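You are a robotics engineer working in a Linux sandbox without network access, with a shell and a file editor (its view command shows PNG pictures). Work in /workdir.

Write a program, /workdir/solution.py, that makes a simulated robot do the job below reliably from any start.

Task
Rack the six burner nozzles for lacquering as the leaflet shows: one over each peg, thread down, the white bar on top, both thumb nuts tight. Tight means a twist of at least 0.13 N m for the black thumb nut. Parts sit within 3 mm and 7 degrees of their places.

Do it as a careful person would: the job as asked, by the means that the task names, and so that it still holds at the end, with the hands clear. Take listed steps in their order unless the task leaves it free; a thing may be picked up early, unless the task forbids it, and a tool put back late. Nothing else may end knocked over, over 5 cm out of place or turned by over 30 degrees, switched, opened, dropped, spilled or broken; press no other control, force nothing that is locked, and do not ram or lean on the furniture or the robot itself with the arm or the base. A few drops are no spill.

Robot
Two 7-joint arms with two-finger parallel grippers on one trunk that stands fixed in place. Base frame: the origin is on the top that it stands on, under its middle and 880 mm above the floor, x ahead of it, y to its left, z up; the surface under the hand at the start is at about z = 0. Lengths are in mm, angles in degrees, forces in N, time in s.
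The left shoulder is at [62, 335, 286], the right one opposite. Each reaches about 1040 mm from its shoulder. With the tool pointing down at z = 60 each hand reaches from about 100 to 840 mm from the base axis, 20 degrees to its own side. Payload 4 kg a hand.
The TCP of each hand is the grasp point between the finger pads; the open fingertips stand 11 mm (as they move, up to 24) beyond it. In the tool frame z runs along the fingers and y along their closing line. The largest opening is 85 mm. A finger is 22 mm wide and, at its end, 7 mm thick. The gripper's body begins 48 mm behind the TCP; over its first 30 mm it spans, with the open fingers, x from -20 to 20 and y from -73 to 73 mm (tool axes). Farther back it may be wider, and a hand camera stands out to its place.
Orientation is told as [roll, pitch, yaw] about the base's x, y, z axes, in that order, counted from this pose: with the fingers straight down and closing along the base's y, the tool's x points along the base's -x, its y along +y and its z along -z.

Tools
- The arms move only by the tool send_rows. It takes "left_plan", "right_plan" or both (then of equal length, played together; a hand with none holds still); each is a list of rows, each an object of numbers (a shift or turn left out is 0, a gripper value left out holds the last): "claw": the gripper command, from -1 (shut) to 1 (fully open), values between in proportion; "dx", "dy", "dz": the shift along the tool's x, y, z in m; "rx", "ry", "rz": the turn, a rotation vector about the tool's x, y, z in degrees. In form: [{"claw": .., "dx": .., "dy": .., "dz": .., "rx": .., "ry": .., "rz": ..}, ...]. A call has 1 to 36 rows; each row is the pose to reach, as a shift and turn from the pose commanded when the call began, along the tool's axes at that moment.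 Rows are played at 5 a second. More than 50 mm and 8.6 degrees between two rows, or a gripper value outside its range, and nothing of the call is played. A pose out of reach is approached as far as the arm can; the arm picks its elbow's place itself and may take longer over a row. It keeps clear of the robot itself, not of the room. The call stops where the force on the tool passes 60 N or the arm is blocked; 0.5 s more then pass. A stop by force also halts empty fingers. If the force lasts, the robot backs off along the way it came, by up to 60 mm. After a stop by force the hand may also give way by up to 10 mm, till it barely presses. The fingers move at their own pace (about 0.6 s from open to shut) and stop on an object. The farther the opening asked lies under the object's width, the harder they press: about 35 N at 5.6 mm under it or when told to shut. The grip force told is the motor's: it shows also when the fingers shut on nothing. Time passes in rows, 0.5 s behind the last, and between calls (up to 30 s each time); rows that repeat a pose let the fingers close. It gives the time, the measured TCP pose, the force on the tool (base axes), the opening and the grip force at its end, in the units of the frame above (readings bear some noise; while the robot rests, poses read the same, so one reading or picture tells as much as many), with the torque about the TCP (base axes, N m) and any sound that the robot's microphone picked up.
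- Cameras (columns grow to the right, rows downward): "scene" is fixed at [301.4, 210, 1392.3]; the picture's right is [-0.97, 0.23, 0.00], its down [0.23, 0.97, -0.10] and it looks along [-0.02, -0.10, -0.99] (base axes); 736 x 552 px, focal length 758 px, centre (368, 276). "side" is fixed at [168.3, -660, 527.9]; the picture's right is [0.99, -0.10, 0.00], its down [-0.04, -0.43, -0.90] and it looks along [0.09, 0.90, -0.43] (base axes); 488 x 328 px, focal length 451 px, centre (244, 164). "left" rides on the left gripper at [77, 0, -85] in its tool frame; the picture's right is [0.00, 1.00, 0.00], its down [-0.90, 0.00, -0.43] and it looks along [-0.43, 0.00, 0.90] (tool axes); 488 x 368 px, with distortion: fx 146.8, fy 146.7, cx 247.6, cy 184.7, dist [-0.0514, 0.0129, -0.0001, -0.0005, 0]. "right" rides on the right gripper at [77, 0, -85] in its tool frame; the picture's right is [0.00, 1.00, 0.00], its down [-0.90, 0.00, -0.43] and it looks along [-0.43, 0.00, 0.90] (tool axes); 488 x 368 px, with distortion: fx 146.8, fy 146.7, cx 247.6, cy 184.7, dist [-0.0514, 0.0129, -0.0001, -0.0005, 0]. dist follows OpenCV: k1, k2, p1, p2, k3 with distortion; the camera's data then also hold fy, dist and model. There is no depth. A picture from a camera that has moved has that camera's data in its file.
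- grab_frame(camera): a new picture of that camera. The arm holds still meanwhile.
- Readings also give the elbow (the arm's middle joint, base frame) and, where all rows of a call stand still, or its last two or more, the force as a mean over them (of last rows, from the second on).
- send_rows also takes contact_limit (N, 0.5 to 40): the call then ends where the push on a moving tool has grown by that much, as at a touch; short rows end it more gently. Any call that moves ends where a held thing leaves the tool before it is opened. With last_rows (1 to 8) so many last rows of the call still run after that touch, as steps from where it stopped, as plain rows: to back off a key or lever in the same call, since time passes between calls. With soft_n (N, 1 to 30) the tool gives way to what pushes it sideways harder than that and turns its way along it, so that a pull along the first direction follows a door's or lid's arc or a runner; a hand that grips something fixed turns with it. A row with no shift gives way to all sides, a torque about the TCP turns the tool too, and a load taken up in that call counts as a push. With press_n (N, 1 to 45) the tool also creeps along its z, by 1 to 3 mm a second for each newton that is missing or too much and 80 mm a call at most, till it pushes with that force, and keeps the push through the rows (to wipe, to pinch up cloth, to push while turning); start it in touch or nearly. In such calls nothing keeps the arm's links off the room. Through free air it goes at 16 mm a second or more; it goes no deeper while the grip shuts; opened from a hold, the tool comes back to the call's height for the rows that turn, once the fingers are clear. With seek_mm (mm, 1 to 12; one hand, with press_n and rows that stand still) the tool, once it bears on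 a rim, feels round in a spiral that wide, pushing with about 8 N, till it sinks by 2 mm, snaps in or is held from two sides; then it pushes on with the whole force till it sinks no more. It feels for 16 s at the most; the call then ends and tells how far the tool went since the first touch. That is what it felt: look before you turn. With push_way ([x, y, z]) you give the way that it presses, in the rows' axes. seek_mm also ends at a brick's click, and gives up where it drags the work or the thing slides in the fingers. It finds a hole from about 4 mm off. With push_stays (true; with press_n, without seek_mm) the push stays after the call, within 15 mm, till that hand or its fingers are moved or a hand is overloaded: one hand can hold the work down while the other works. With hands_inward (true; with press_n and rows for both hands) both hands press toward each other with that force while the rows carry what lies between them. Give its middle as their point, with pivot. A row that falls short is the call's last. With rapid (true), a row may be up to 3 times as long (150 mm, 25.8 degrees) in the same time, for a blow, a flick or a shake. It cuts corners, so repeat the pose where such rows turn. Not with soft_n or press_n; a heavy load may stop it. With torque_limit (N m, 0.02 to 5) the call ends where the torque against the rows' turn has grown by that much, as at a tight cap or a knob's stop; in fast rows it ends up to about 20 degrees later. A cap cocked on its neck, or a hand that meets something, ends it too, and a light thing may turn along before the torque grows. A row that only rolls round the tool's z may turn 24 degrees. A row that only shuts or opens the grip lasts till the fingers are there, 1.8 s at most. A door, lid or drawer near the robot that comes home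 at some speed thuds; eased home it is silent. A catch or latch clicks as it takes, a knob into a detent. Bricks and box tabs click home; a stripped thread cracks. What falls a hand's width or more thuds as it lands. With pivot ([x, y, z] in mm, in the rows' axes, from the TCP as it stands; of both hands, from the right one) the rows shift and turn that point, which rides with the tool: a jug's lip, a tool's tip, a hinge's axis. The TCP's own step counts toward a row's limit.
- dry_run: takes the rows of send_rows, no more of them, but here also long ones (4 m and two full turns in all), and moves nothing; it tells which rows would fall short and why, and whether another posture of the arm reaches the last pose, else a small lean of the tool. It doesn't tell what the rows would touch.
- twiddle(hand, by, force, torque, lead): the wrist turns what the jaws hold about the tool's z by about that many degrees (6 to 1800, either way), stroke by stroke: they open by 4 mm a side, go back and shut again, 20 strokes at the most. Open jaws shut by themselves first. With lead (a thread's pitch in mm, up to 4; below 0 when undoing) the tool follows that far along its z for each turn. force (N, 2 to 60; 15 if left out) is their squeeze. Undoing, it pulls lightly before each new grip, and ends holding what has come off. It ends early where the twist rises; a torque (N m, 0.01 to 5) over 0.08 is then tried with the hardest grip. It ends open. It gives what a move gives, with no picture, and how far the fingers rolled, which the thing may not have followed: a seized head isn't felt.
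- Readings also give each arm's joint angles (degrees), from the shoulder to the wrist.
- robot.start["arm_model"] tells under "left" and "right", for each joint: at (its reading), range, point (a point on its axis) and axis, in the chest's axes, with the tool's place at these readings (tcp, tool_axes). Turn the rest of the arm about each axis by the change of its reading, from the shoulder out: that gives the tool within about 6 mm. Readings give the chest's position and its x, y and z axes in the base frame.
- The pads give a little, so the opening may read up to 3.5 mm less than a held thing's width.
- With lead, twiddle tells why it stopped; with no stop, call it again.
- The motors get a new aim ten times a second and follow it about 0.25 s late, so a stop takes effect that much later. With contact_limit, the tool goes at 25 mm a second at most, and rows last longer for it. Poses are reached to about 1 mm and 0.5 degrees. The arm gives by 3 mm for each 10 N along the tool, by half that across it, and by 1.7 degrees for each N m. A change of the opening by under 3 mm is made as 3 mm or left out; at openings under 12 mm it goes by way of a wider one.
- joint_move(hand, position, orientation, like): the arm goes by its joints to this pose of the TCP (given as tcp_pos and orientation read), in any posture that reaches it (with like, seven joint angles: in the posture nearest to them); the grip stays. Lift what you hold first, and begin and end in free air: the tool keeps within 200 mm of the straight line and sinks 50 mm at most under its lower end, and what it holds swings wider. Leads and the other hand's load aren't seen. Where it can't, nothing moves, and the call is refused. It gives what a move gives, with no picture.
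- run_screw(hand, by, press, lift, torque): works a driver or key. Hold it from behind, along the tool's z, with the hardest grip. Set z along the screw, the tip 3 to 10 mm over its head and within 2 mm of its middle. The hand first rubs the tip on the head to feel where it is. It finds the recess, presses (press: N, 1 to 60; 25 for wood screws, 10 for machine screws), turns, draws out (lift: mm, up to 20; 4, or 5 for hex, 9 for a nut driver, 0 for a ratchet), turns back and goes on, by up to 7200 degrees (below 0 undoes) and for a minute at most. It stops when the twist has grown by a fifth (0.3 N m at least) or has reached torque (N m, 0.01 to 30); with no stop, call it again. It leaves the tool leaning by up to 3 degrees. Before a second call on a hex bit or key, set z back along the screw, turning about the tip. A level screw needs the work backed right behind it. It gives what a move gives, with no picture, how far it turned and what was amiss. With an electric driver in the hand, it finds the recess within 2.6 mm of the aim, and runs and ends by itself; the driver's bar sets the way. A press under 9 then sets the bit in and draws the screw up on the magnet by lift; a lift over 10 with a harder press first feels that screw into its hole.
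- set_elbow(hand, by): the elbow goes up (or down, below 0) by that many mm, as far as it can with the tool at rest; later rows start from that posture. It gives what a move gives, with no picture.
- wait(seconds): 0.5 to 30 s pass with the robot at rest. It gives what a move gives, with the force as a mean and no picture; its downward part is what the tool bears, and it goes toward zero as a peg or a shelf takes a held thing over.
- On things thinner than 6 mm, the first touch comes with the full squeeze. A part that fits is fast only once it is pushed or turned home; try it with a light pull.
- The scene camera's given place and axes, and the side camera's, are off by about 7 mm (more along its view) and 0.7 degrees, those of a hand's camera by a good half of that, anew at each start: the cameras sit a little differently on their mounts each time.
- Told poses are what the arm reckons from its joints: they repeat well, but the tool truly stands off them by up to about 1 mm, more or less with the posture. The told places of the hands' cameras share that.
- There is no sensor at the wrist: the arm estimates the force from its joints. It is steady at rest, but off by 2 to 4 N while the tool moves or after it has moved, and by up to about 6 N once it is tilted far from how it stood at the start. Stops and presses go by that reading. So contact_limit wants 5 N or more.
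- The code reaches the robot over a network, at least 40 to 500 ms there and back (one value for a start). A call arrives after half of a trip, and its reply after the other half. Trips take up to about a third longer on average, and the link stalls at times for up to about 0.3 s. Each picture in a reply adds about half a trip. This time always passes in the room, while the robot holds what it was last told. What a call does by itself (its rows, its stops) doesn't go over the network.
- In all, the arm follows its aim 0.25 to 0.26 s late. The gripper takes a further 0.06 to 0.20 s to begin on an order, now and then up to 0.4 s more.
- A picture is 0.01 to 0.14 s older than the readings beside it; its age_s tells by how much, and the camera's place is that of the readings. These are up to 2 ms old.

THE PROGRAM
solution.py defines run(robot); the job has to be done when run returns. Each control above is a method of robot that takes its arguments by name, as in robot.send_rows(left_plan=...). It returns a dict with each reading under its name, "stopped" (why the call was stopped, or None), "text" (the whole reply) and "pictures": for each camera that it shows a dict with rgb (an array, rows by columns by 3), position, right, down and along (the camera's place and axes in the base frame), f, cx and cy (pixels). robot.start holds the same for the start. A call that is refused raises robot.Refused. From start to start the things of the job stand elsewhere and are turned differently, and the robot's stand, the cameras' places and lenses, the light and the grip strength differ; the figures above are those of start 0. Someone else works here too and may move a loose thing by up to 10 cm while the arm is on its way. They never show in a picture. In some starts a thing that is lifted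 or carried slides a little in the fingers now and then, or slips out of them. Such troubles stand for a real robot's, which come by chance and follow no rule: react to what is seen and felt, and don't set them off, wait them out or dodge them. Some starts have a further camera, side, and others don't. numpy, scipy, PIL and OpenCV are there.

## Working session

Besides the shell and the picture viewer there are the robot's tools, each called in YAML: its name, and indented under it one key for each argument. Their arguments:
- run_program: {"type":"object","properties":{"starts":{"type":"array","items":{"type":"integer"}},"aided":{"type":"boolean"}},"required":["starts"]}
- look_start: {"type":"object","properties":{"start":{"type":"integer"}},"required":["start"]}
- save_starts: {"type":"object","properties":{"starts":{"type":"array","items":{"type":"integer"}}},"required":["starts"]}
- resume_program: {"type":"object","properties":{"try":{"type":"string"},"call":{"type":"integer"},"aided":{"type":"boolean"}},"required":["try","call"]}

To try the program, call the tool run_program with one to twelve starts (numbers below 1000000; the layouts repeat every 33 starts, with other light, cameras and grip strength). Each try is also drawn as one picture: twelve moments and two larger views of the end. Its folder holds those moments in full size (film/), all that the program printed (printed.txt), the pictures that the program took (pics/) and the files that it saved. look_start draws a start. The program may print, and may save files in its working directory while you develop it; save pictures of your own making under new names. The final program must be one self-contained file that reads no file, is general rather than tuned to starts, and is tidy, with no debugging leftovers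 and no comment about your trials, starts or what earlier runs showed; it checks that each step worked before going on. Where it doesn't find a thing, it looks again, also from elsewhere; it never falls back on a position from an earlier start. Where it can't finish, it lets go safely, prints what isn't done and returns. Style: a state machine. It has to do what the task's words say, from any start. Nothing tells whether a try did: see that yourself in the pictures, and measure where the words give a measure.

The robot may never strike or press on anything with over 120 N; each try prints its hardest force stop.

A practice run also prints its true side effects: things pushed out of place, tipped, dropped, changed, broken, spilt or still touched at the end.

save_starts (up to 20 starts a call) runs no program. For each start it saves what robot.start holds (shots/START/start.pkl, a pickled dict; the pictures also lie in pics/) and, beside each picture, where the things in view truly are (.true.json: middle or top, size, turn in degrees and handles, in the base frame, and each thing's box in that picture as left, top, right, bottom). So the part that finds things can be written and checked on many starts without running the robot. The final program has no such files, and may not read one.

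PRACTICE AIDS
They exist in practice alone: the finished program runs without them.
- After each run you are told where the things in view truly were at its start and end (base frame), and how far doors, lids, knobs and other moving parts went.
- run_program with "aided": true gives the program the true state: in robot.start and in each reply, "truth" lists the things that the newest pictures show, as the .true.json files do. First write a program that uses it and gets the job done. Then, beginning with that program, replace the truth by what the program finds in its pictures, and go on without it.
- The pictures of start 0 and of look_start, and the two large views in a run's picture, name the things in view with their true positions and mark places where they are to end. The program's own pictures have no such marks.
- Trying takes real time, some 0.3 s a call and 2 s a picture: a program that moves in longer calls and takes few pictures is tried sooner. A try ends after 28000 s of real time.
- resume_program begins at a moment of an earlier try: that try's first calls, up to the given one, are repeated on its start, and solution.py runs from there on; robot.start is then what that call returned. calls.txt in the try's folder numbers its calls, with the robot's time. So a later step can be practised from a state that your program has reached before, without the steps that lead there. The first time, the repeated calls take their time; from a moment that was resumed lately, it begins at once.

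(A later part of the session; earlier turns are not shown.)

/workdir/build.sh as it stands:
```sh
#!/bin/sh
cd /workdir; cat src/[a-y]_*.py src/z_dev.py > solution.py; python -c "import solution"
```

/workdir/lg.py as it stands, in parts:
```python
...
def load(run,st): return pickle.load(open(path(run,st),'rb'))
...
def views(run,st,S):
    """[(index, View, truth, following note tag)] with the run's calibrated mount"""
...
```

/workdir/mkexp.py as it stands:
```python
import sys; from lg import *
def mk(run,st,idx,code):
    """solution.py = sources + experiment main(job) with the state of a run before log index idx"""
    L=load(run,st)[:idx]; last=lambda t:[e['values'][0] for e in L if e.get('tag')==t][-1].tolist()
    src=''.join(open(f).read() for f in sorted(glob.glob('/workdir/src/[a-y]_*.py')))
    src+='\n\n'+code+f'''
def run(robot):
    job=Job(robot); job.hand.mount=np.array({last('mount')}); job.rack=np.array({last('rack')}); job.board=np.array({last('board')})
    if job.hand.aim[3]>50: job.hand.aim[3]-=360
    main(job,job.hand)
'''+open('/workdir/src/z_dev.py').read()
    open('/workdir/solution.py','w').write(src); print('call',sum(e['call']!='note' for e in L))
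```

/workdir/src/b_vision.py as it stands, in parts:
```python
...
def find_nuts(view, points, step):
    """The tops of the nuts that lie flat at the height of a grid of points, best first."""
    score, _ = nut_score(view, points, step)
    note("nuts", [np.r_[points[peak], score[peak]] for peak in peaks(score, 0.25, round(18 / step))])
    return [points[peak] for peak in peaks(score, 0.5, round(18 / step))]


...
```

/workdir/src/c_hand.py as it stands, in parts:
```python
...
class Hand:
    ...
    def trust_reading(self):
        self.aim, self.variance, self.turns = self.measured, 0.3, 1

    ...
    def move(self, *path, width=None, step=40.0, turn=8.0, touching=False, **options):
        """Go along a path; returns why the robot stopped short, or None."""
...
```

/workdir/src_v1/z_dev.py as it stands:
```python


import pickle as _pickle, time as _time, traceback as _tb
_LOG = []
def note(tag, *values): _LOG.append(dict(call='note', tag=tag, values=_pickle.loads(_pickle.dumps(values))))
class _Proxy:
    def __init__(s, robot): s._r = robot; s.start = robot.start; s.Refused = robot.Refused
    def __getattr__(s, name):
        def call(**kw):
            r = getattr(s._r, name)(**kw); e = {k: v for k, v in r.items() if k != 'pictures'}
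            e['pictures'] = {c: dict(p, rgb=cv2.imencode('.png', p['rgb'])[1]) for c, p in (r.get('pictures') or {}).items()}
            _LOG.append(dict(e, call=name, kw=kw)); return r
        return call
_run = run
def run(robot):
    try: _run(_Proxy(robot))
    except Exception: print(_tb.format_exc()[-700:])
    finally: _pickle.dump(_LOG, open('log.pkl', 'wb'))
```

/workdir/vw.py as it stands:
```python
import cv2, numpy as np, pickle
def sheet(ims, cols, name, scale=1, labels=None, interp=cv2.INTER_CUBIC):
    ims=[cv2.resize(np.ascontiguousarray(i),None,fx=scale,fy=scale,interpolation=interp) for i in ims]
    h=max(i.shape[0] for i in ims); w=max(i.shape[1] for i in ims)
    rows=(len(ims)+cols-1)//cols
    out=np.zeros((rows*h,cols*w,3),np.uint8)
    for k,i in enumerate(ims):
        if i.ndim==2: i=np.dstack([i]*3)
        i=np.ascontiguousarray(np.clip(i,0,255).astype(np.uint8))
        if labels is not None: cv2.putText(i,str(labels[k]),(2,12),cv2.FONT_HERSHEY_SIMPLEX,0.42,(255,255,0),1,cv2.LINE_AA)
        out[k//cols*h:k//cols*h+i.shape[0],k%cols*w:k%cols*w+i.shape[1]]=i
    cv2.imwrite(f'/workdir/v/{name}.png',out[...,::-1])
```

```bash
cd /workdir && sed -i "s/job.rack=np/job.bench.rack=np/; s/job.board=np/job.calibrated=True; job.bench.board=np/" mkexp.py && ./build.sh && python - <<'E'
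import solution as S, lg, numpy as np, cv2
from vw import sheet
ims=[];lab=[]
for st in (9,12,14,17,18):
    V=[v for v in lg.views(18,st,S) if v.tag in('nut hover','nut grip','nut over')]
    k=[i for i,v in enumerate(V) if v.tag=='nut over'][:2]
    for i in k:
        for v in V[i-2:i+1]:
            ims.append(v.rgb[165:255,203:293]); lab.append(f'{st} {v.tag[4:]}')
sheet(ims,6,'a',3,lab)
E
for s in 9 17 18; do python lg.py 18 $s "nut,fit,seek,push,setback,shift,bar,straddle" | grep -v nozzle | cut -c1-120; done
```

```text
== 9
240 198s bar 1 [335.5 314.8 6.7] 1 0.17
247 207s bar grip 20 [77.7 -0.06 14.8] 3.4 0.03 [-78.1 0.14 27] 0
257 217s bar over 20 [0.49 -0.18 -0] 3.1 0.11
259 221s fit the bar -0.26 [-0.5 0.3 1.8]
275 228s nuts ([374.5 372.7 25 1.7] [284.7 361.9 25 1.14] [287 320.8 25 0.67] [298.4 391.4 25 0.6] [259.3 386.3 25 0.59]
280 233s nut hover [2 -2 0] 0.04 -82.5
281 233s setback a nut is no longer where it was seen
291 243s nuts ([348.6 312.8 25 1.7] [284.2 361.8 25 1.19] [287.7 312.3 25 0.66] [256.3 385.9 25 0.5] [382.5 323.3 25 0.4
296 247s nut hover [-0.13 -0.2 0] 0.85 -82.5
301 252s nut grip 22 [0.07 0.35 15] [0.04 -0.01 15] 0.66
312 265s nut touch -0.22 [0.1 2.8 0.7]
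316 268s nut over 22 [0.08 0.49 0.06] 0.95
319 272s fit the nut 0.1 [-2.6 2.7 2.9]
331 286s straddle 78 [201.9 184 88.5 -20 0 0] 120
390 507s nuts ([284.6 362.4 25 1.07] [286.9 318.3 25 0.64] [288.8 303.4 25 0.57] [258.8 386.2 25 0.54] [384.4 313 25 0.5
395 512s nut hover [0.08 -0.54 0] 0.97 -82.5
400 517s nut grip 22 [0.02 -0.47 15] [0.18 0.31 15.1] 0.77
411 530s nut touch -0.42 [-2.2 0.5 2.6]
415 533s nut over 22 [0.3 0.77 0.21] 0.67
418 537s fit the nut -0.2 [-2.3 1.9 1.5]
458 561s straddle -78 [185.4 337.7 88.5 -180 0 -0] 75
544 850s setback a pose was out of reach
547 852s setback a pose was out of reach
550 854s setback a pose was out of reach
553 856s setback a pose was out of reach
== 17
104 63s shift [176.9 341.5 -81.2] [16 -48 -4] 54.8 50.8 3.5
281 183s bar 1 [340 387.5 8.8] 1 0.27
300 193s bar grip 20 [72.2 0.42 44.8] 3.4 0.06 [-78.3 0.11 27] 22
306 200s bar over 20 [0.12 0.33 0.05] 3.5 0.05
308 204s fit the bar -0.1 [-0.9 1.5 -0.3]
324 210s nuts ([376.4 446.8 25 1.87] [286.8 433.6 25 1.35] [364 447.7 25 0.82] [388.5 386.5 25 0.59] [291 389.6 25 0.5] 
337 216s nut hover [-0.48 -2.53 0] 1.42 -125
341 220s setback the fingers missed a nut
352 230s nuts ([355.7 385.3 25 1.64] [287.3 433.7 25 1.35] [388.5 387 25 0.61] [385.9 404.3 25 0.52] [290.9 390.1 25 0.4
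362 236s nut hover [-0.66 -1.4 0] 1.84 -155
367 240s nut grip 21.6 [-0.53 0.05 15] [-0.28 0.35 15.2] 1.82
378 252s nut touch -0.47 [-1.9 -1.4 6.4]
382 255s nut over 21.6 [0 1.24 0] 0.36
385 258s fit the nut 5.8 [-2.1 -0.8 -0.4]
387 260s push the nut 5.9 [-1.5 -0.8 0.3]
389 262s seek the nut -0.2 [-0.6 -1 -0.8]
401 274s straddle 78 [198.8 217.2 88.5 -20 0 0] 120
460 487s nuts ([287.3 433.7 25 1.33] [385.3 410.8 25 0.6] [388.6 386 25 0.56] [292.7 423.4 25 0.46] [291.2 388.6 25 0.43
465 492s nut hover [0.53 -1.37 0] 1.1 -80
470 496s nut grip 22 [0.4 -0.01 14.5] [0.52 0.93 14.6] 0.98
481 507s nut touch -0.28 [-2.7 -2.8 6.4]
485 509s nut over 22 [-0.64 0.37 -0.46] 0.69
488 513s fit the nut 6.3 [-0.7 -0.2 0.5]
490 514s push the nut 6.3 [-1.9 -0.3 1.4]
492 518s seek the nut -0.1 [-2.7 0 2.9]
524 530s straddle -78 [185.4 371.6 88.5 -60 0 0] 120
609 753s straddle -78 [185.6 371.7 82.7 -60 0 0] 120
677 850s setback a nut doesn't hold its twist
680 852s setback a pose was out of reach
683 854s setback a pose was out of reach
686 855s setback a pose was out of reach
== 18
144 106s shift [178.3 288.9 -75.6] [12 0 -12] 17 17 4.8
263 188s bar 1 [334.6 345.5 5.9] 0.88 0.44
282 197s bar grip 20 [72.1 0.56 43.9] 3.2 0.09 [-77.6 0.13 27] 22
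288 203s bar over 20 [0.24 0.32 0.1] 3.4 0.04
290 207s fit the bar -0.3 [1.5 2.1 -1.8]
306 213s nuts ([374.5 402.9 25 2.15] [283.9 393.5 25 1.37] [361.5 401.8 25 0.75] [341.3 317.7 25 0.65] [387.6 430.2 25 0
311 217s nut hover [-1 -0.81 0] 1.6 -130
316 222s nut grip 22 [0.5 0.05 14.7] [0.59 0.44 14.8] 1.67
327 233s nut touch -0.6 [1.8 0.2 4]
331 235s nut over 22 [-0.43 -1.01 -0.32] 0.74
334 238s fit the nut 5.1 [0.3 0.1 -2.6]
336 240s push the nut 0 [0.7 -2.8 0.4]
348 251s straddle 78 [194 212 88.5 -20 0 0] 120
407 464s nuts ([283.4 393.4 25 1.35] [401.1 431.3 25 0.55] [383.7 429.8 25 0.52] [286.3 349 25 0.42] [309.9 411.8 25 0.4
412 468s nut hover [0.65 -0.68 0] 0.95 -85
417 472s nut grip 22 [0.64 -0.13 14.6] [0.66 0.2 14.6] 0.99
428 483s nut touch -0.32 [1.6 2.3 0.2]
432 485s nut over 21.6 [-2.5 1.31 -1.81] 0.25
435 489s fit the nut 0 [2 2.1 -1.9]
475 505s straddle -78 [183.8 367.1 88.5 -180 0 -0] 75
598 795s straddle -78 [184.9 365.9 82.7 -180 0 -0] 75
666 899s straddle 78 [194.1 210 82.7 -20 0 0] 120
716 942s straddle -78 [184.2 365.6 82.5 -180 0 -0] 75
778 1024s straddle 78 [193.7 209.2 82.5 -20 0 0] 120
846 1112s setback a nut doesn't hold its twist
862 1124s straddle 78 [193.3 209.5 82.5 -20 0 0] 120
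930 1211s setback a nut doesn't hold its twist
946 1223s straddle 78 [193.4 209.3 82.5 -20 0 0] 120
1014 1310s setback a nut doesn't hold its twist
1030 1322s straddle 78 [193.3 209.2 82.5 -20 0 0] 120
1098 1410s setback a nut doesn't hold its twist
1114 1422s straddle 78 [192.9 209.3 82.5 -20 0 0] 120
1182 1509s setback a nut doesn't hold its twist
```

View /workdir/v/a.png

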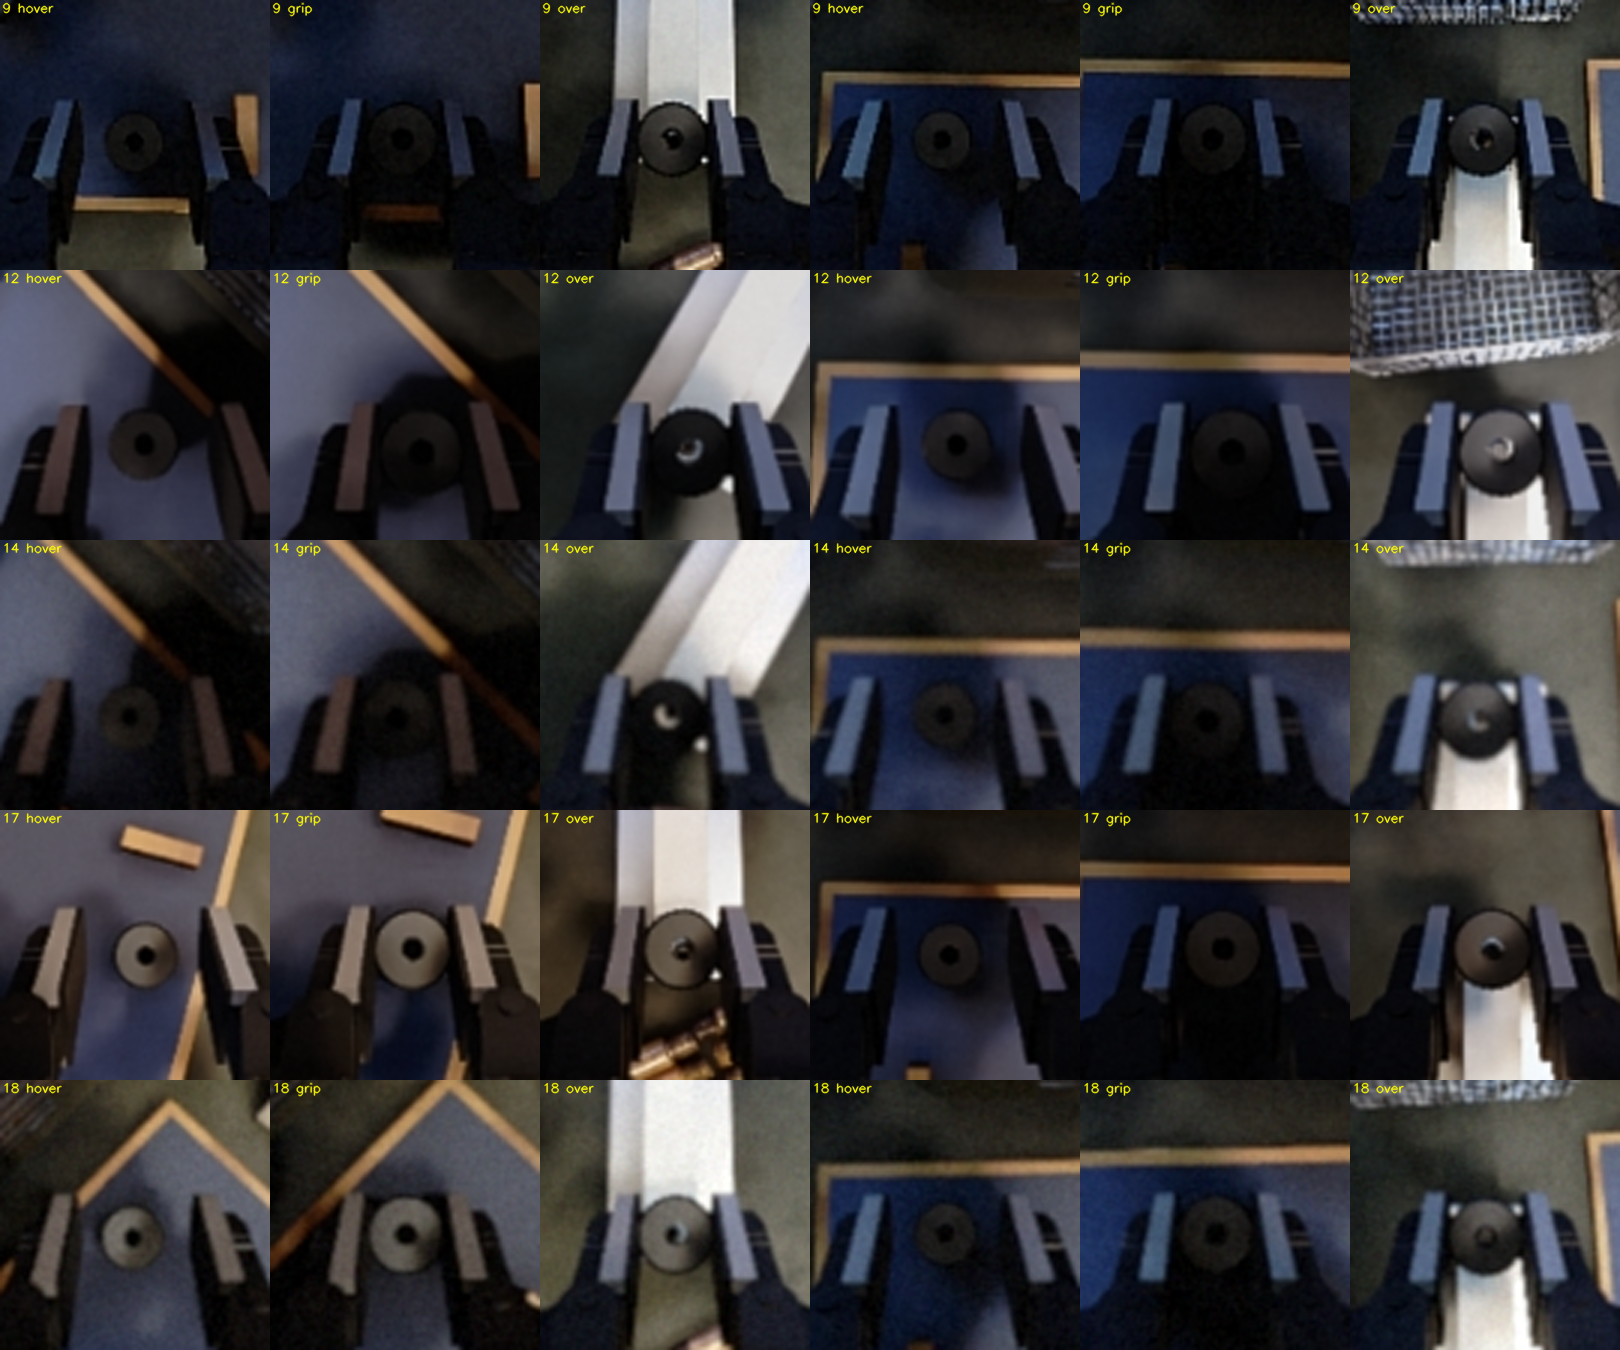

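```bash
cd /workdir && python - <<'E'
import lg,numpy as np
L=lg.load(18,9)
for i in list(range(534,547)):
    e=L[i]
    if e['call']!='note': print(i,e['call'],e.get('right_tcp_pos'),e.get('right_orientation'),e.get('right_joint angles'),e.get('fingers rolled'),e['text'][:0])
print(L[543]['text'][:500])
for st in (17,18):
    L=lg.load(18,st); print('==',st)
    for i,e in enumerate(L):
        if e.get('tag')=='straddle': print('\nstraddle',e['values'][0],end=': ')
        if e.get('tag')=='twiddle' and e['values'][1]>2090: print('T%d%s'%(e['values'][1],'!' if e['values'][3] else ''),end=' ')
        if e.get('tag')=='firm':
            g=L[i-1]; tcp=np.array(L[i-2]['right_tcp_pos']); n=[t for t in g['truth'] if 'thumb nut' in t['name'] and np.linalg.norm(np.array(t['centre'])-tcp)<40]
            print('%.2f(y%d)'%(e['values'][2],n[0]['yaw'] if n else 999),end=' ')
E
```

```text
534 send_rows [185.5, 337.9, 84.1] [0.0, 0.0, -179.7] [80.0, 63.3, 2.4, 41.7, -2.2, 75.1, -78.0] None 
535 twiddle [185.7, 337.2, 84.0] [0.0, -0.2, 104.8] [84.2, 63.2, 16.0, 42.8, -14.9, 75.3, -148.2] 75.0 
537 send_rows [184.8, 338.3, 81.9] [0.1, 0.1, -179.8] [80.1, 63.5, 2.5, 41.5, -2.2, 75.1, -78.2] None 
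538 twiddle [185.2, 338.3, 82.7] [0.2, 0.2, 105.0] [84.1, 63.9, 15.9, 41.3, -14.7, 76.4, -148.3] 75.0 
540 send_rows [185.3, 337.1, 82.3] [0.0, 0.2, -179.9] [80.1, 63.2, 2.4, 42.3, -2.1, 74.6, -78.3] None 
541 twiddle [185.4, 337.7, 82.7] [0.0, 0.1, 105.3] [84.2, 63.6, 16.0, 42.1, -14.7, 75.8, -147.9] 75.0 
543 send_rows [185.3, 337.7, 99.0] [0.0, 0.1, 105.3] [84.1, 62.8, 16.1, 40.8, -14.6, 77.9, -148.1] None 
545 send_rows [185.2, 337.9, 99.7] [0.0, 0.1, 105.3] [84.1, 62.7, 16.1, 40.8, -14.6, 77.9, -148.1] None 
546 send_rows [185.2, 337.8, 101.1] [0.0, 0.1, 105.3] [84.1, 62.6, 16.1, 40.7, -14.5, 78.1, -148.1] None 
clock: 850.1
left_tcp_pos: [151.1, 720.0, 400.3]
left_orientation: [0.1, 0.2, 39.9]
left_force: [-0.6, -0.5, -0.9]
left_moment: [0.05, 0.04, 0.09]
left_gripper_width: 85.2
left_grasp_force: 0.0
left_joint angles: [-42.7, 13.9, 46.3, 77.0, -9.8, 93.4, -132.2]
left_elbow: [133.0, 407.1, 693.1]
right_tcp_pos: [185.3, 337.7, 99.0]
right_orientation: [0.0, 0.1, 105.3]
right_force: [-1.1, -0.3, -0.1]
right_moment: [-0.03, -0.27, 0.01]
right_gripper_width: 32.8
right_grasp_force: 0.0
right_joint angles
== 17

straddle 78.0: T2100 
straddle -78.0: T2100 
straddle -78.0: T2205! 0.11(y-12) 0.08(y-24) 0.13(y-39) 0.11(y-43) 0.12(y-47) 0.15(y-51) 0.15(y-53) 0.17(y-55) == 18

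straddle 78.0: T2100 
straddle -78.0: T2100 
straddle -78.0: T2175 T2250 T2252! 0.13(y-3) 0.11(y-17) 0.15(y-26) 0.10(y-28) 0.07(y-30) 0.25(y-33) 
straddle 78.0: T2172! 0.23(y114) 
straddle -78.0: T2329! 0.11(y-33) 0.14(y-34) -0.08(y-34) 0.05(y-35) 0.13(y-35) 0.25(y-36) 
straddle 78.0: T2174! 0.13(y95) 0.09(y89) 0.06(y88) 0.13(y87) 0.09(y87) 0.06(y86) 0.08(y83) 0.11(y81) 
straddle 78.0: T2295! 0.07(y80) 0.06(y79) 0.07(y78) 0.14(y78) 0.06(y77) 0.04(y76) 0.10(y75) 0.09(y74) 
straddle 78.0: T2417! 0.08(y77) 0.03(y76) 0.09(y75) 0.06(y75) 0.15(y74) 0.05(y73) 0.10(y72) -0.04(y72) 
straddle 78.0: T2538! 0.02(y77) -0.01(y76) 0.07(y75) 0.09(y74) 0.17(y73) 0.13(y73) 0.14(y72) 0.11(y71) 
straddle 78.0: T2660! 0.09(y76) 0.05(y75) 0.13(y74) 0.10(y73) 0.06(y72) 0.04(y72) 0.15(y71) 0.03(y71) 
```

```bash
cd /workdir
python - <<'E'
import lg
L=lg.load(18,9); print(L[543]['text'][-330:])
L=lg.load(18,18); print([(i,e['call'],e.get('tag')) for i,e in enumerate(L) if 664<i<672])
from mkexp import *
mk(18,18,667,'''
def main(job,hand):
    r=job.robot; start=hand.aim.copy()
    def say(*t):
        v=r.grab_frame(camera='right'); print(*t,[(t['yaw']) for t in v['truth'] if 'nut' in t['name'] or 'lacq' in t['name']])
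    for tq in (0.13,0.13,0.16,0.16,0.2,0.2,0.2,0.25,0.25,0.25,0.3,0.3,0.3,0.35,0.35,0.4,0.4,0.5,0.5,0.25,0.25,0.2):
        hand.move(start,width=30)
        hand.reply=q=r.twiddle(hand='right',by=100,force=15,torque=tq,lead=1.0); hand.aim[3]-=q['fingers rolled']; hand.trust_reading()
        say(tq,q['fingers rolled'],q['strokes'],str(q['stopped'])[22:50],q.get('heard'))
''')
E
```

```text
: [103.9, 42.1, 476.9]
right hand out of reach, approached as far as the arm can: row 2 (row 2: the arm would meet the robot's body; short by 10.0 mm and 0.0 degrees)
right joints allow a turn about the tool's z of: [10.0, -170.0]
chest position: [-0.0, -0.2, 285.8]
chest axes: [[1.0, 0.0, 0.0], [0.0, 1.0, 0.0], [0.0, 0.0, 1.0]]
[(665, 'send_rows', None), (666, 'note', 'straddle'), (667, 'send_rows', None), (668, 'twiddle', None), (669, 'note', 'twiddle'), (670, 'send_rows', None), (671, 'send_rows', None)]
call 485
```

resume_program:
  try: "018_start18"
  call: 485
  aided: true

```text
start 18: the program ran to its end; ended at 902 s after 2 calls; force stops 0; side effects: none; picture: runs/019_start18/film.png
truly, at the start (base frame, mm): steel lacquering rack middle [178.0, 289.0, 33.0], turned -76.0 degrees; burner nozzle middle [284.0, 186.0, 17.0], turned -83.0 degrees; burner nozzle middle [293.0, 165.0, 17.0], turned -84.0 degrees; burner nozzle middle [279.0, 262.0, 17.0], turned 32.0 degrees; burner nozzle middle [295.0, 130.0, 17.0], turned -170.0 degrees; burner nozzle middle [331.0, 271.0, 17.0], turned 114.0 degrees; burner nozzle middle [415.0, 185.0, 17.0], turned 149.0 degrees; white keeper bar middle [334.0, 346.0, 23.0], turned 6.0 degrees; black thumb nut middle [284.0, 394.0, 17.0], turned 96.0 degrees; black thumb nut middle [373.0, 403.0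, 17.0], turned 96.0 degrees; cleaner lid middle [333.0, 582.0, 223.0], turned -84.0 degrees; ultrasonic cleaner middle [333.0, 582.0, 105.0], turned -84.0 degrees; domed cap middle [342.0, 44.0, 26.0], turned -84.0 degrees; air chamber middle [380.0, 71.0, 21.0], turned -117.0 degrees; domed cap middle [345.0, 14.0, 25.0], turned -84.0 degrees; air chamber middle [377.0, 114.0, 21.0], turned -29.0 degrees
truly, at the end (base frame, mm): steel lacquering rack middle [189.0, 288.0, 33.0], turned -87.0 degrees; burner nozzle middle [191.0, 256.0, 28.0], turned -93.0 degrees; burner nozzle middle [188.0, 299.0, 28.0], turned -129.0 degrees; burner nozzle middle [192.0, 233.0, 28.0], turned 22.0 degrees; burner nozzle middle [187.0, 321.0, 28.0], turned -171.0 degrees; burner nozzle middle [189.0, 277.0, 28.0], turned 103.0 degrees; burner nozzle middle [185.0, 343.0, 28.0], turned 148.0 degrees; white keeper bar middle [188.0, 288.0, 48.0], turned 94.0 degrees; black thumb nut middle [184.0, 366.0, 60.0], turned -33.0 degrees; black thumb nut middle [194.0, 210.0, 61.0], turned -160.0 degrees; threaded pipe nipple middle [215.0, 162.0, 6.0], turned -67.0 degrees; threaded pipe nipple middle [225.0, 149.0, 6.0], turned -74.0 degrees; threaded pipe nipple middle [175.0, 141.0, 6.0], turned -71.0 degrees; threaded pipe nipple middle [230.0, 137.0, 6.0], turned -75.0 degrees; threaded pipe nipple middle [181.0, 129.0, 6.0], turned -71.0 degrees; threaded pipe nipple middle [188.0, 118.0, 6.0], turned -71.0 degrees
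truly, parts that move: cleaner timer turns from 0 (shut) to 270 (open) degrees: 0 at the start, 0 to 0 on the way, 0 at the end
Traceback (most recent call last):
  File "solution.py", line 1105, in run
    try: _run(_Proxy(robot))
         ~~~~^^^^^^^^^^^^^^^
  File "solution.py", line 1089, in run
    main(job,job.hand)
    ~~~~^^^^^^^^^^^^^^
  File "solution.py", line 1078, in main
    r=job.robot; start=hand.aim.copy()
      ^^^^^^^^^
AttributeError: 'Job' object has no attribute 'robot'
```

```bash
cd /workdir && sed -i 's/r=job.robot/r=hand.robot/' solution.py
```

```text
(no output)
```

resume_program:
  try: "018_start18"
  call: 485
  aided: true

```text
start 18: the program ran to its end; ended at 1195 s after 68 calls; force stops 0; side effects: none; picture: runs/020_start18/film.png
truly, at the start (base frame, mm): steel lacquering rack middle [178.0, 289.0, 33.0], turned -76.0 degrees; burner nozzle middle [284.0, 186.0, 17.0], turned -83.0 degrees; burner nozzle middle [293.0, 165.0, 17.0], turned -84.0 degrees; burner nozzle middle [279.0, 262.0, 17.0], turned 32.0 degrees; burner nozzle middle [295.0, 130.0, 17.0], turned -170.0 degrees; burner nozzle middle [331.0, 271.0, 17.0], turned 114.0 degrees; burner nozzle middle [415.0, 185.0, 17.0], turned 149.0 degrees; white keeper bar middle [334.0, 346.0, 23.0], turned 6.0 degrees; black thumb nut middle [284.0, 394.0, 17.0], turned 96.0 degrees; black thumb nut middle [373.0, 403.0, 17.0], turned 96.0 degrees; cleaner lid middle [333.0, 582.0, 223.0], turned -84.0 degrees; ultrasonic cleaner middle [333.0, 582.0, 105.0], turned -84.0 degrees; domed cap middle [342.0, 44.0, 26.0], turned -84.0 degrees; air chamber middle [380.0, 71.0, 21.0], turned -117.0 degrees; domed cap middle [345.0, 14.0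, 25.0], turned -84.0 degrees; air chamber middle [377.0, 114.0, 21.0], turned -29.0 degrees
truly, at the end (base frame, mm): steel lacquering rack middle [189.0, 288.0, 33.0], turned -87.0 degrees; burner nozzle middle [191.0, 255.0, 28.0], turned -94.0 degrees; burner nozzle middle [189.0, 299.0, 28.0], turned -129.0 degrees; burner nozzle middle [192.0, 233.0, 28.0], turned 21.0 degrees; burner nozzle middle [187.0, 321.0, 28.0], turned -171.0 degrees; burner nozzle middle [189.0, 277.0, 28.0], turned 103.0 degrees; burner nozzle middle [186.0, 343.0, 28.0], turned 148.0 degrees; white keeper bar middle [188.0, 287.0, 48.0], turned 93.0 degrees; black thumb nut middle [185.0, 366.0, 60.0], turned -31.0 degrees; black thumb nut middle [193.0, 210.0, 60.0], turned 57.0 degrees; threaded pipe nipple middle [215.0, 162.0, 6.0], turned -67.0 degrees; threaded pipe nipple middle [225.0, 149.0, 6.0], turned -74.0 degrees; threaded pipe nipple middle [175.0, 141.0, 6.0], turned -71.0 degrees; threaded pipe nipple middle [230.0, 137.0, 6.0], turned -75.0 degrees; threaded pipe nipple middle [181.0, 129.0, 6.0], turned -71.0 degrees; threaded pipe nipple middle [188.0, 118.0, 6.0], turned -71.0 degrees
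0.13 20.0 2  rose to the torque asked fo None [-87.0, -33.0, 170.0]
0.13 2.0 2  rose to the torque asked fo None [-87.0, -33.0, 165.0]
0.16 2.0 2  rose to the torque asked fo None [-87.0, -33.0, 158.0]
0.16 1.0 2  rose to the torque asked fo None [-87.0, -32.0, 151.0]
0.2 2.0 2  rose to the torque asked fo None [-87.0, -32.0, 140.0]
0.2 2.0 2  rose to the torque asked fo None [-87.0, -32.0, 132.0]
0.2 2.0 2  rose to the torque asked fo None [-87.0, -32.0, 125.0]
0.25 1.0 2  rose to the torque asked fo None [-87.0, -32.0, 117.0]
0.25 1.0 2  rose to the torque asked fo None [-87.0, -32.0, 112.0]
0.25 12.0 2  rose to the torque asked fo None [-87.0, -32.0, 91.0]
0.3 1.0 2  rose to the torque asked fo None [-87.0, -32.0, 86.0]
0.3 1.0 2  rose to the torque asked fo None [-87.0, -32.0, 81.0]
0.3 1.0 2  rose to the torque asked fo None [-87.0, -31.0, 80.0]
0.35 17.0 2  rose to the torque asked fo None [-87.0, -31.0, 78.0]
0.35 27.0 2  rose to the torque asked fo None [-87.0, -31.0, 76.0]
0.4 59.0 2  rose to the torque asked fo None [-87.0, -31.0, 66.0]
0.4 100.0 2  None [-87.0, -31.0, 62.0]
0.5 100.0 2  None [-87.0, -31.0, 60.0]
0.5 100.0 2  None [-87.0, -31.0, 58.0]
0.25 0.0 2  rose to the torque asked fo None [-87.0, -31.0, 57.0]
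0.25 1.0 2  rose to the torque asked fo None [-87.0, -31.0, 57.0]
0.2 0.0 2  rose to the torque asked fo None [-87.0, -31.0, 57.0]
```

```bash
cd /workdir
for r in 008 009 010 011; do echo == $r; wc -l runs/${r}_start0/calls.txt; grep -c twiddle runs/${r}_start0/calls.txt; done; python - <<'E'
import pickle,numpy as np
for r in ('009','010','011'):
    try: L=pickle.load(open(f'/workdir/runs/{r}_start0/log.pkl','rb'))
    except Exception as e: print(r,e); continue
    last=None
    for e in L:
        if isinstance(e,dict):
            if e.get('truth'):
                s=[(t['name'][6:11],t['centre'][2],t['yaw']) for t in e['truth'] if any(k in t['name'] for k in('thumb','keeper','burner n')) and t['centre'][0]<230 and t['centre'][2]>20]
                if s!=last: print(r,s); last=s
            if 'fingers rolled' in e: print(r,'twiddle',e['fingers rolled'],e['stopped'])
E
tail -22 runs/011_start0/printed.txt | cut -c1-150
```

```text
== 008
79 runs/008_start0/calls.txt
5
== 009
127 runs/009_start0/calls.txt
0
== 010
135 runs/010_start0/calls.txt
0
== 011
160 runs/011_start0/calls.txt
0
009 [('keepe', 48.0, -86.0), ('thumb', 66.0, -57.0)]
009 [('keepe', 48.0, -86.0), ('thumb', 66.0, -83.0)]
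009 [('keepe', 48.0, -85.0), ('thumb', 65.0, -13.0)]
009 [('keepe', 48.0, -85.0), ('thumb', 64.0, 58.0)]
009 [('keepe', 48.0, -85.0), ('thumb', 63.0, 126.0)]
009 [('keepe', 48.0, -86.0), ('thumb', 63.0, 93.0)]
009 [('keepe', 48.0, -86.0), ('thumb', 63.0, 90.0)]
009 [('keepe', 48.0, -86.0), ('thumb', 63.0, 36.0)]
009 [('keepe', 48.0, -85.0), ('thumb', 62.0, 105.0)]
009 [('keepe', 48.0, -85.0), ('thumb', 61.0, 173.0)]
009 [('keepe', 48.0, -85.0), ('thumb', 61.0, -105.0)]
009 [('keepe', 48.0, -85.0), ('thumb', 60.0, -169.0)]
009 [('keepe', 48.0, -85.0), ('thumb', 60.0, -176.0)]
009 [('keepe', 48.0, -85.0), ('thumb', 60.0, 175.0)]
009 [('keepe', 48.0, -85.0), ('thumb', 60.0, 168.0)]
009 [('keepe', 48.0, -85.0), ('thumb', 60.0, 160.0)]
009 [('keepe', 48.0, -85.0), ('thumb', 60.0, 152.0)]
009 [('keepe', 48.0, -85.0), ('thumb', 60.0, 144.0)]
009 [('keepe', 48.0, -85.0), ('thumb', 60.0, 136.0)]
009 [('keepe', 48.0, -85.0), ('thumb', 60.0, 128.0)]
009 [('keepe', 48.0, -85.0), ('thumb', 60.0, 120.0)]
009 [('keepe', 48.0, -85.0), ('thumb', 60.0, 112.0)]
009 [('keepe', 48.0, -85.0), ('thumb', 60.0, 104.0)]
009 [('keepe', 48.0, -85.0), ('thumb', 60.0, 96.0)]
009 [('keepe', 48.0, -85.0), ('thumb', 60.0, 88.0)]
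009 [('keepe', 48.0, -85.0), ('thumb', 60.0, 80.0)]
009 [('keepe', 48.0, -85.0), ('thumb', 60.0, 72.0)]
009 [('keepe', 48.0, -85.0), ('thumb', 60.0, 64.0)]
2625 200.4 [197.1  68.6  82.1] 0.25 -136.0 59.0 -86.0 [190.0, 146.0]
2640 202.0 [197.4  68.5  82.2] 0.06 -137.0 59.0 -86.0 [190.0, 146.0]
2655 203.5 [197.3  68.3  82.4] 0.07 -137.0 59.0 -86.0 [190.0, 146.0]
2670 205.1 [196.4  67.9  82.2] 0.17 -138.0 59.0 -86.0 [190.0, 146.0]
2685 206.7 [196.9  67.4  82.2] 0.11 -138.0 59.0 -87.0 [189.0, 146.0]
2700 208.3 [196.6  66.7  82.1] 0.33 -138.0 59.0 -87.0 [189.0, 146.0]
2715 209.9 [195.6  66.7  82.2] 0.42 -139.0 59.0 -87.0 [189.0, 146.0]
2730 211.5 [194.9  67.   82.2] 0.26 -139.0 59.0 -87.0 [190.0, 146.0]
2745 219.2 [196.3  67.   82.6] 0.3 -139.0 59.0 -87.0 [190.0, 147.0]
2760 220.9 [195.3  67.3  82.3] 0.26 -139.0 59.0 -87.0 [190.0, 147.0]
2775 222.4 [194.9  67.8  82.2] 0.19 -140.0 59.0 -86.0 [190.0, 147.0]
2790 224.0 [194.7  67.7  82.4] 0.25 -140.0 60.0 -86.0 [190.0, 147.0]
2805 225.6 [194.7  69.3  82.2] 0.0 -140.0 59.0 -86.0 [190.0, 147.0]
2820 227.2 [195.   69.6  82.2] 0.31 -140.0 59.0 -86.0 [190.0, 147.0]
2835 228.8 [196.   69.5  82. ] 0.25 -141.0 59.0 -86.0 [190.0, 147.0]
2850 230.4 [196.4  69.4  81.9] 0.1 -141.0 59.0 -86.0 [190.0, 147.0]
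2865 232.0 [197.2  69.1  82. ] 0.25 -141.0 59.0 -86.0 [190.0, 147.0]
2880 234.4 [196.9  68.3  82.3] -0.07 -142.0 59.0 -87.0 [190.0, 147.0]
2895 236.0 [197.2  67.7  81.8] 0.17 -142.0 59.0 -87.0 [190.0, 147.0]
2910 237.7 [196.2  67.6  81.7] 0.23 -142.0 59.0 -87.0 [190.0, 147.0]
2925 239.3 [195.8  67.3  81.5] 0.26 -142.0 59.0 -87.0 [190.0, 147.0]
2940 241.2 [195.2  67.3  81.2] 0.07 -143.0 59.0 -87.0 [190.0, 147.0]
```

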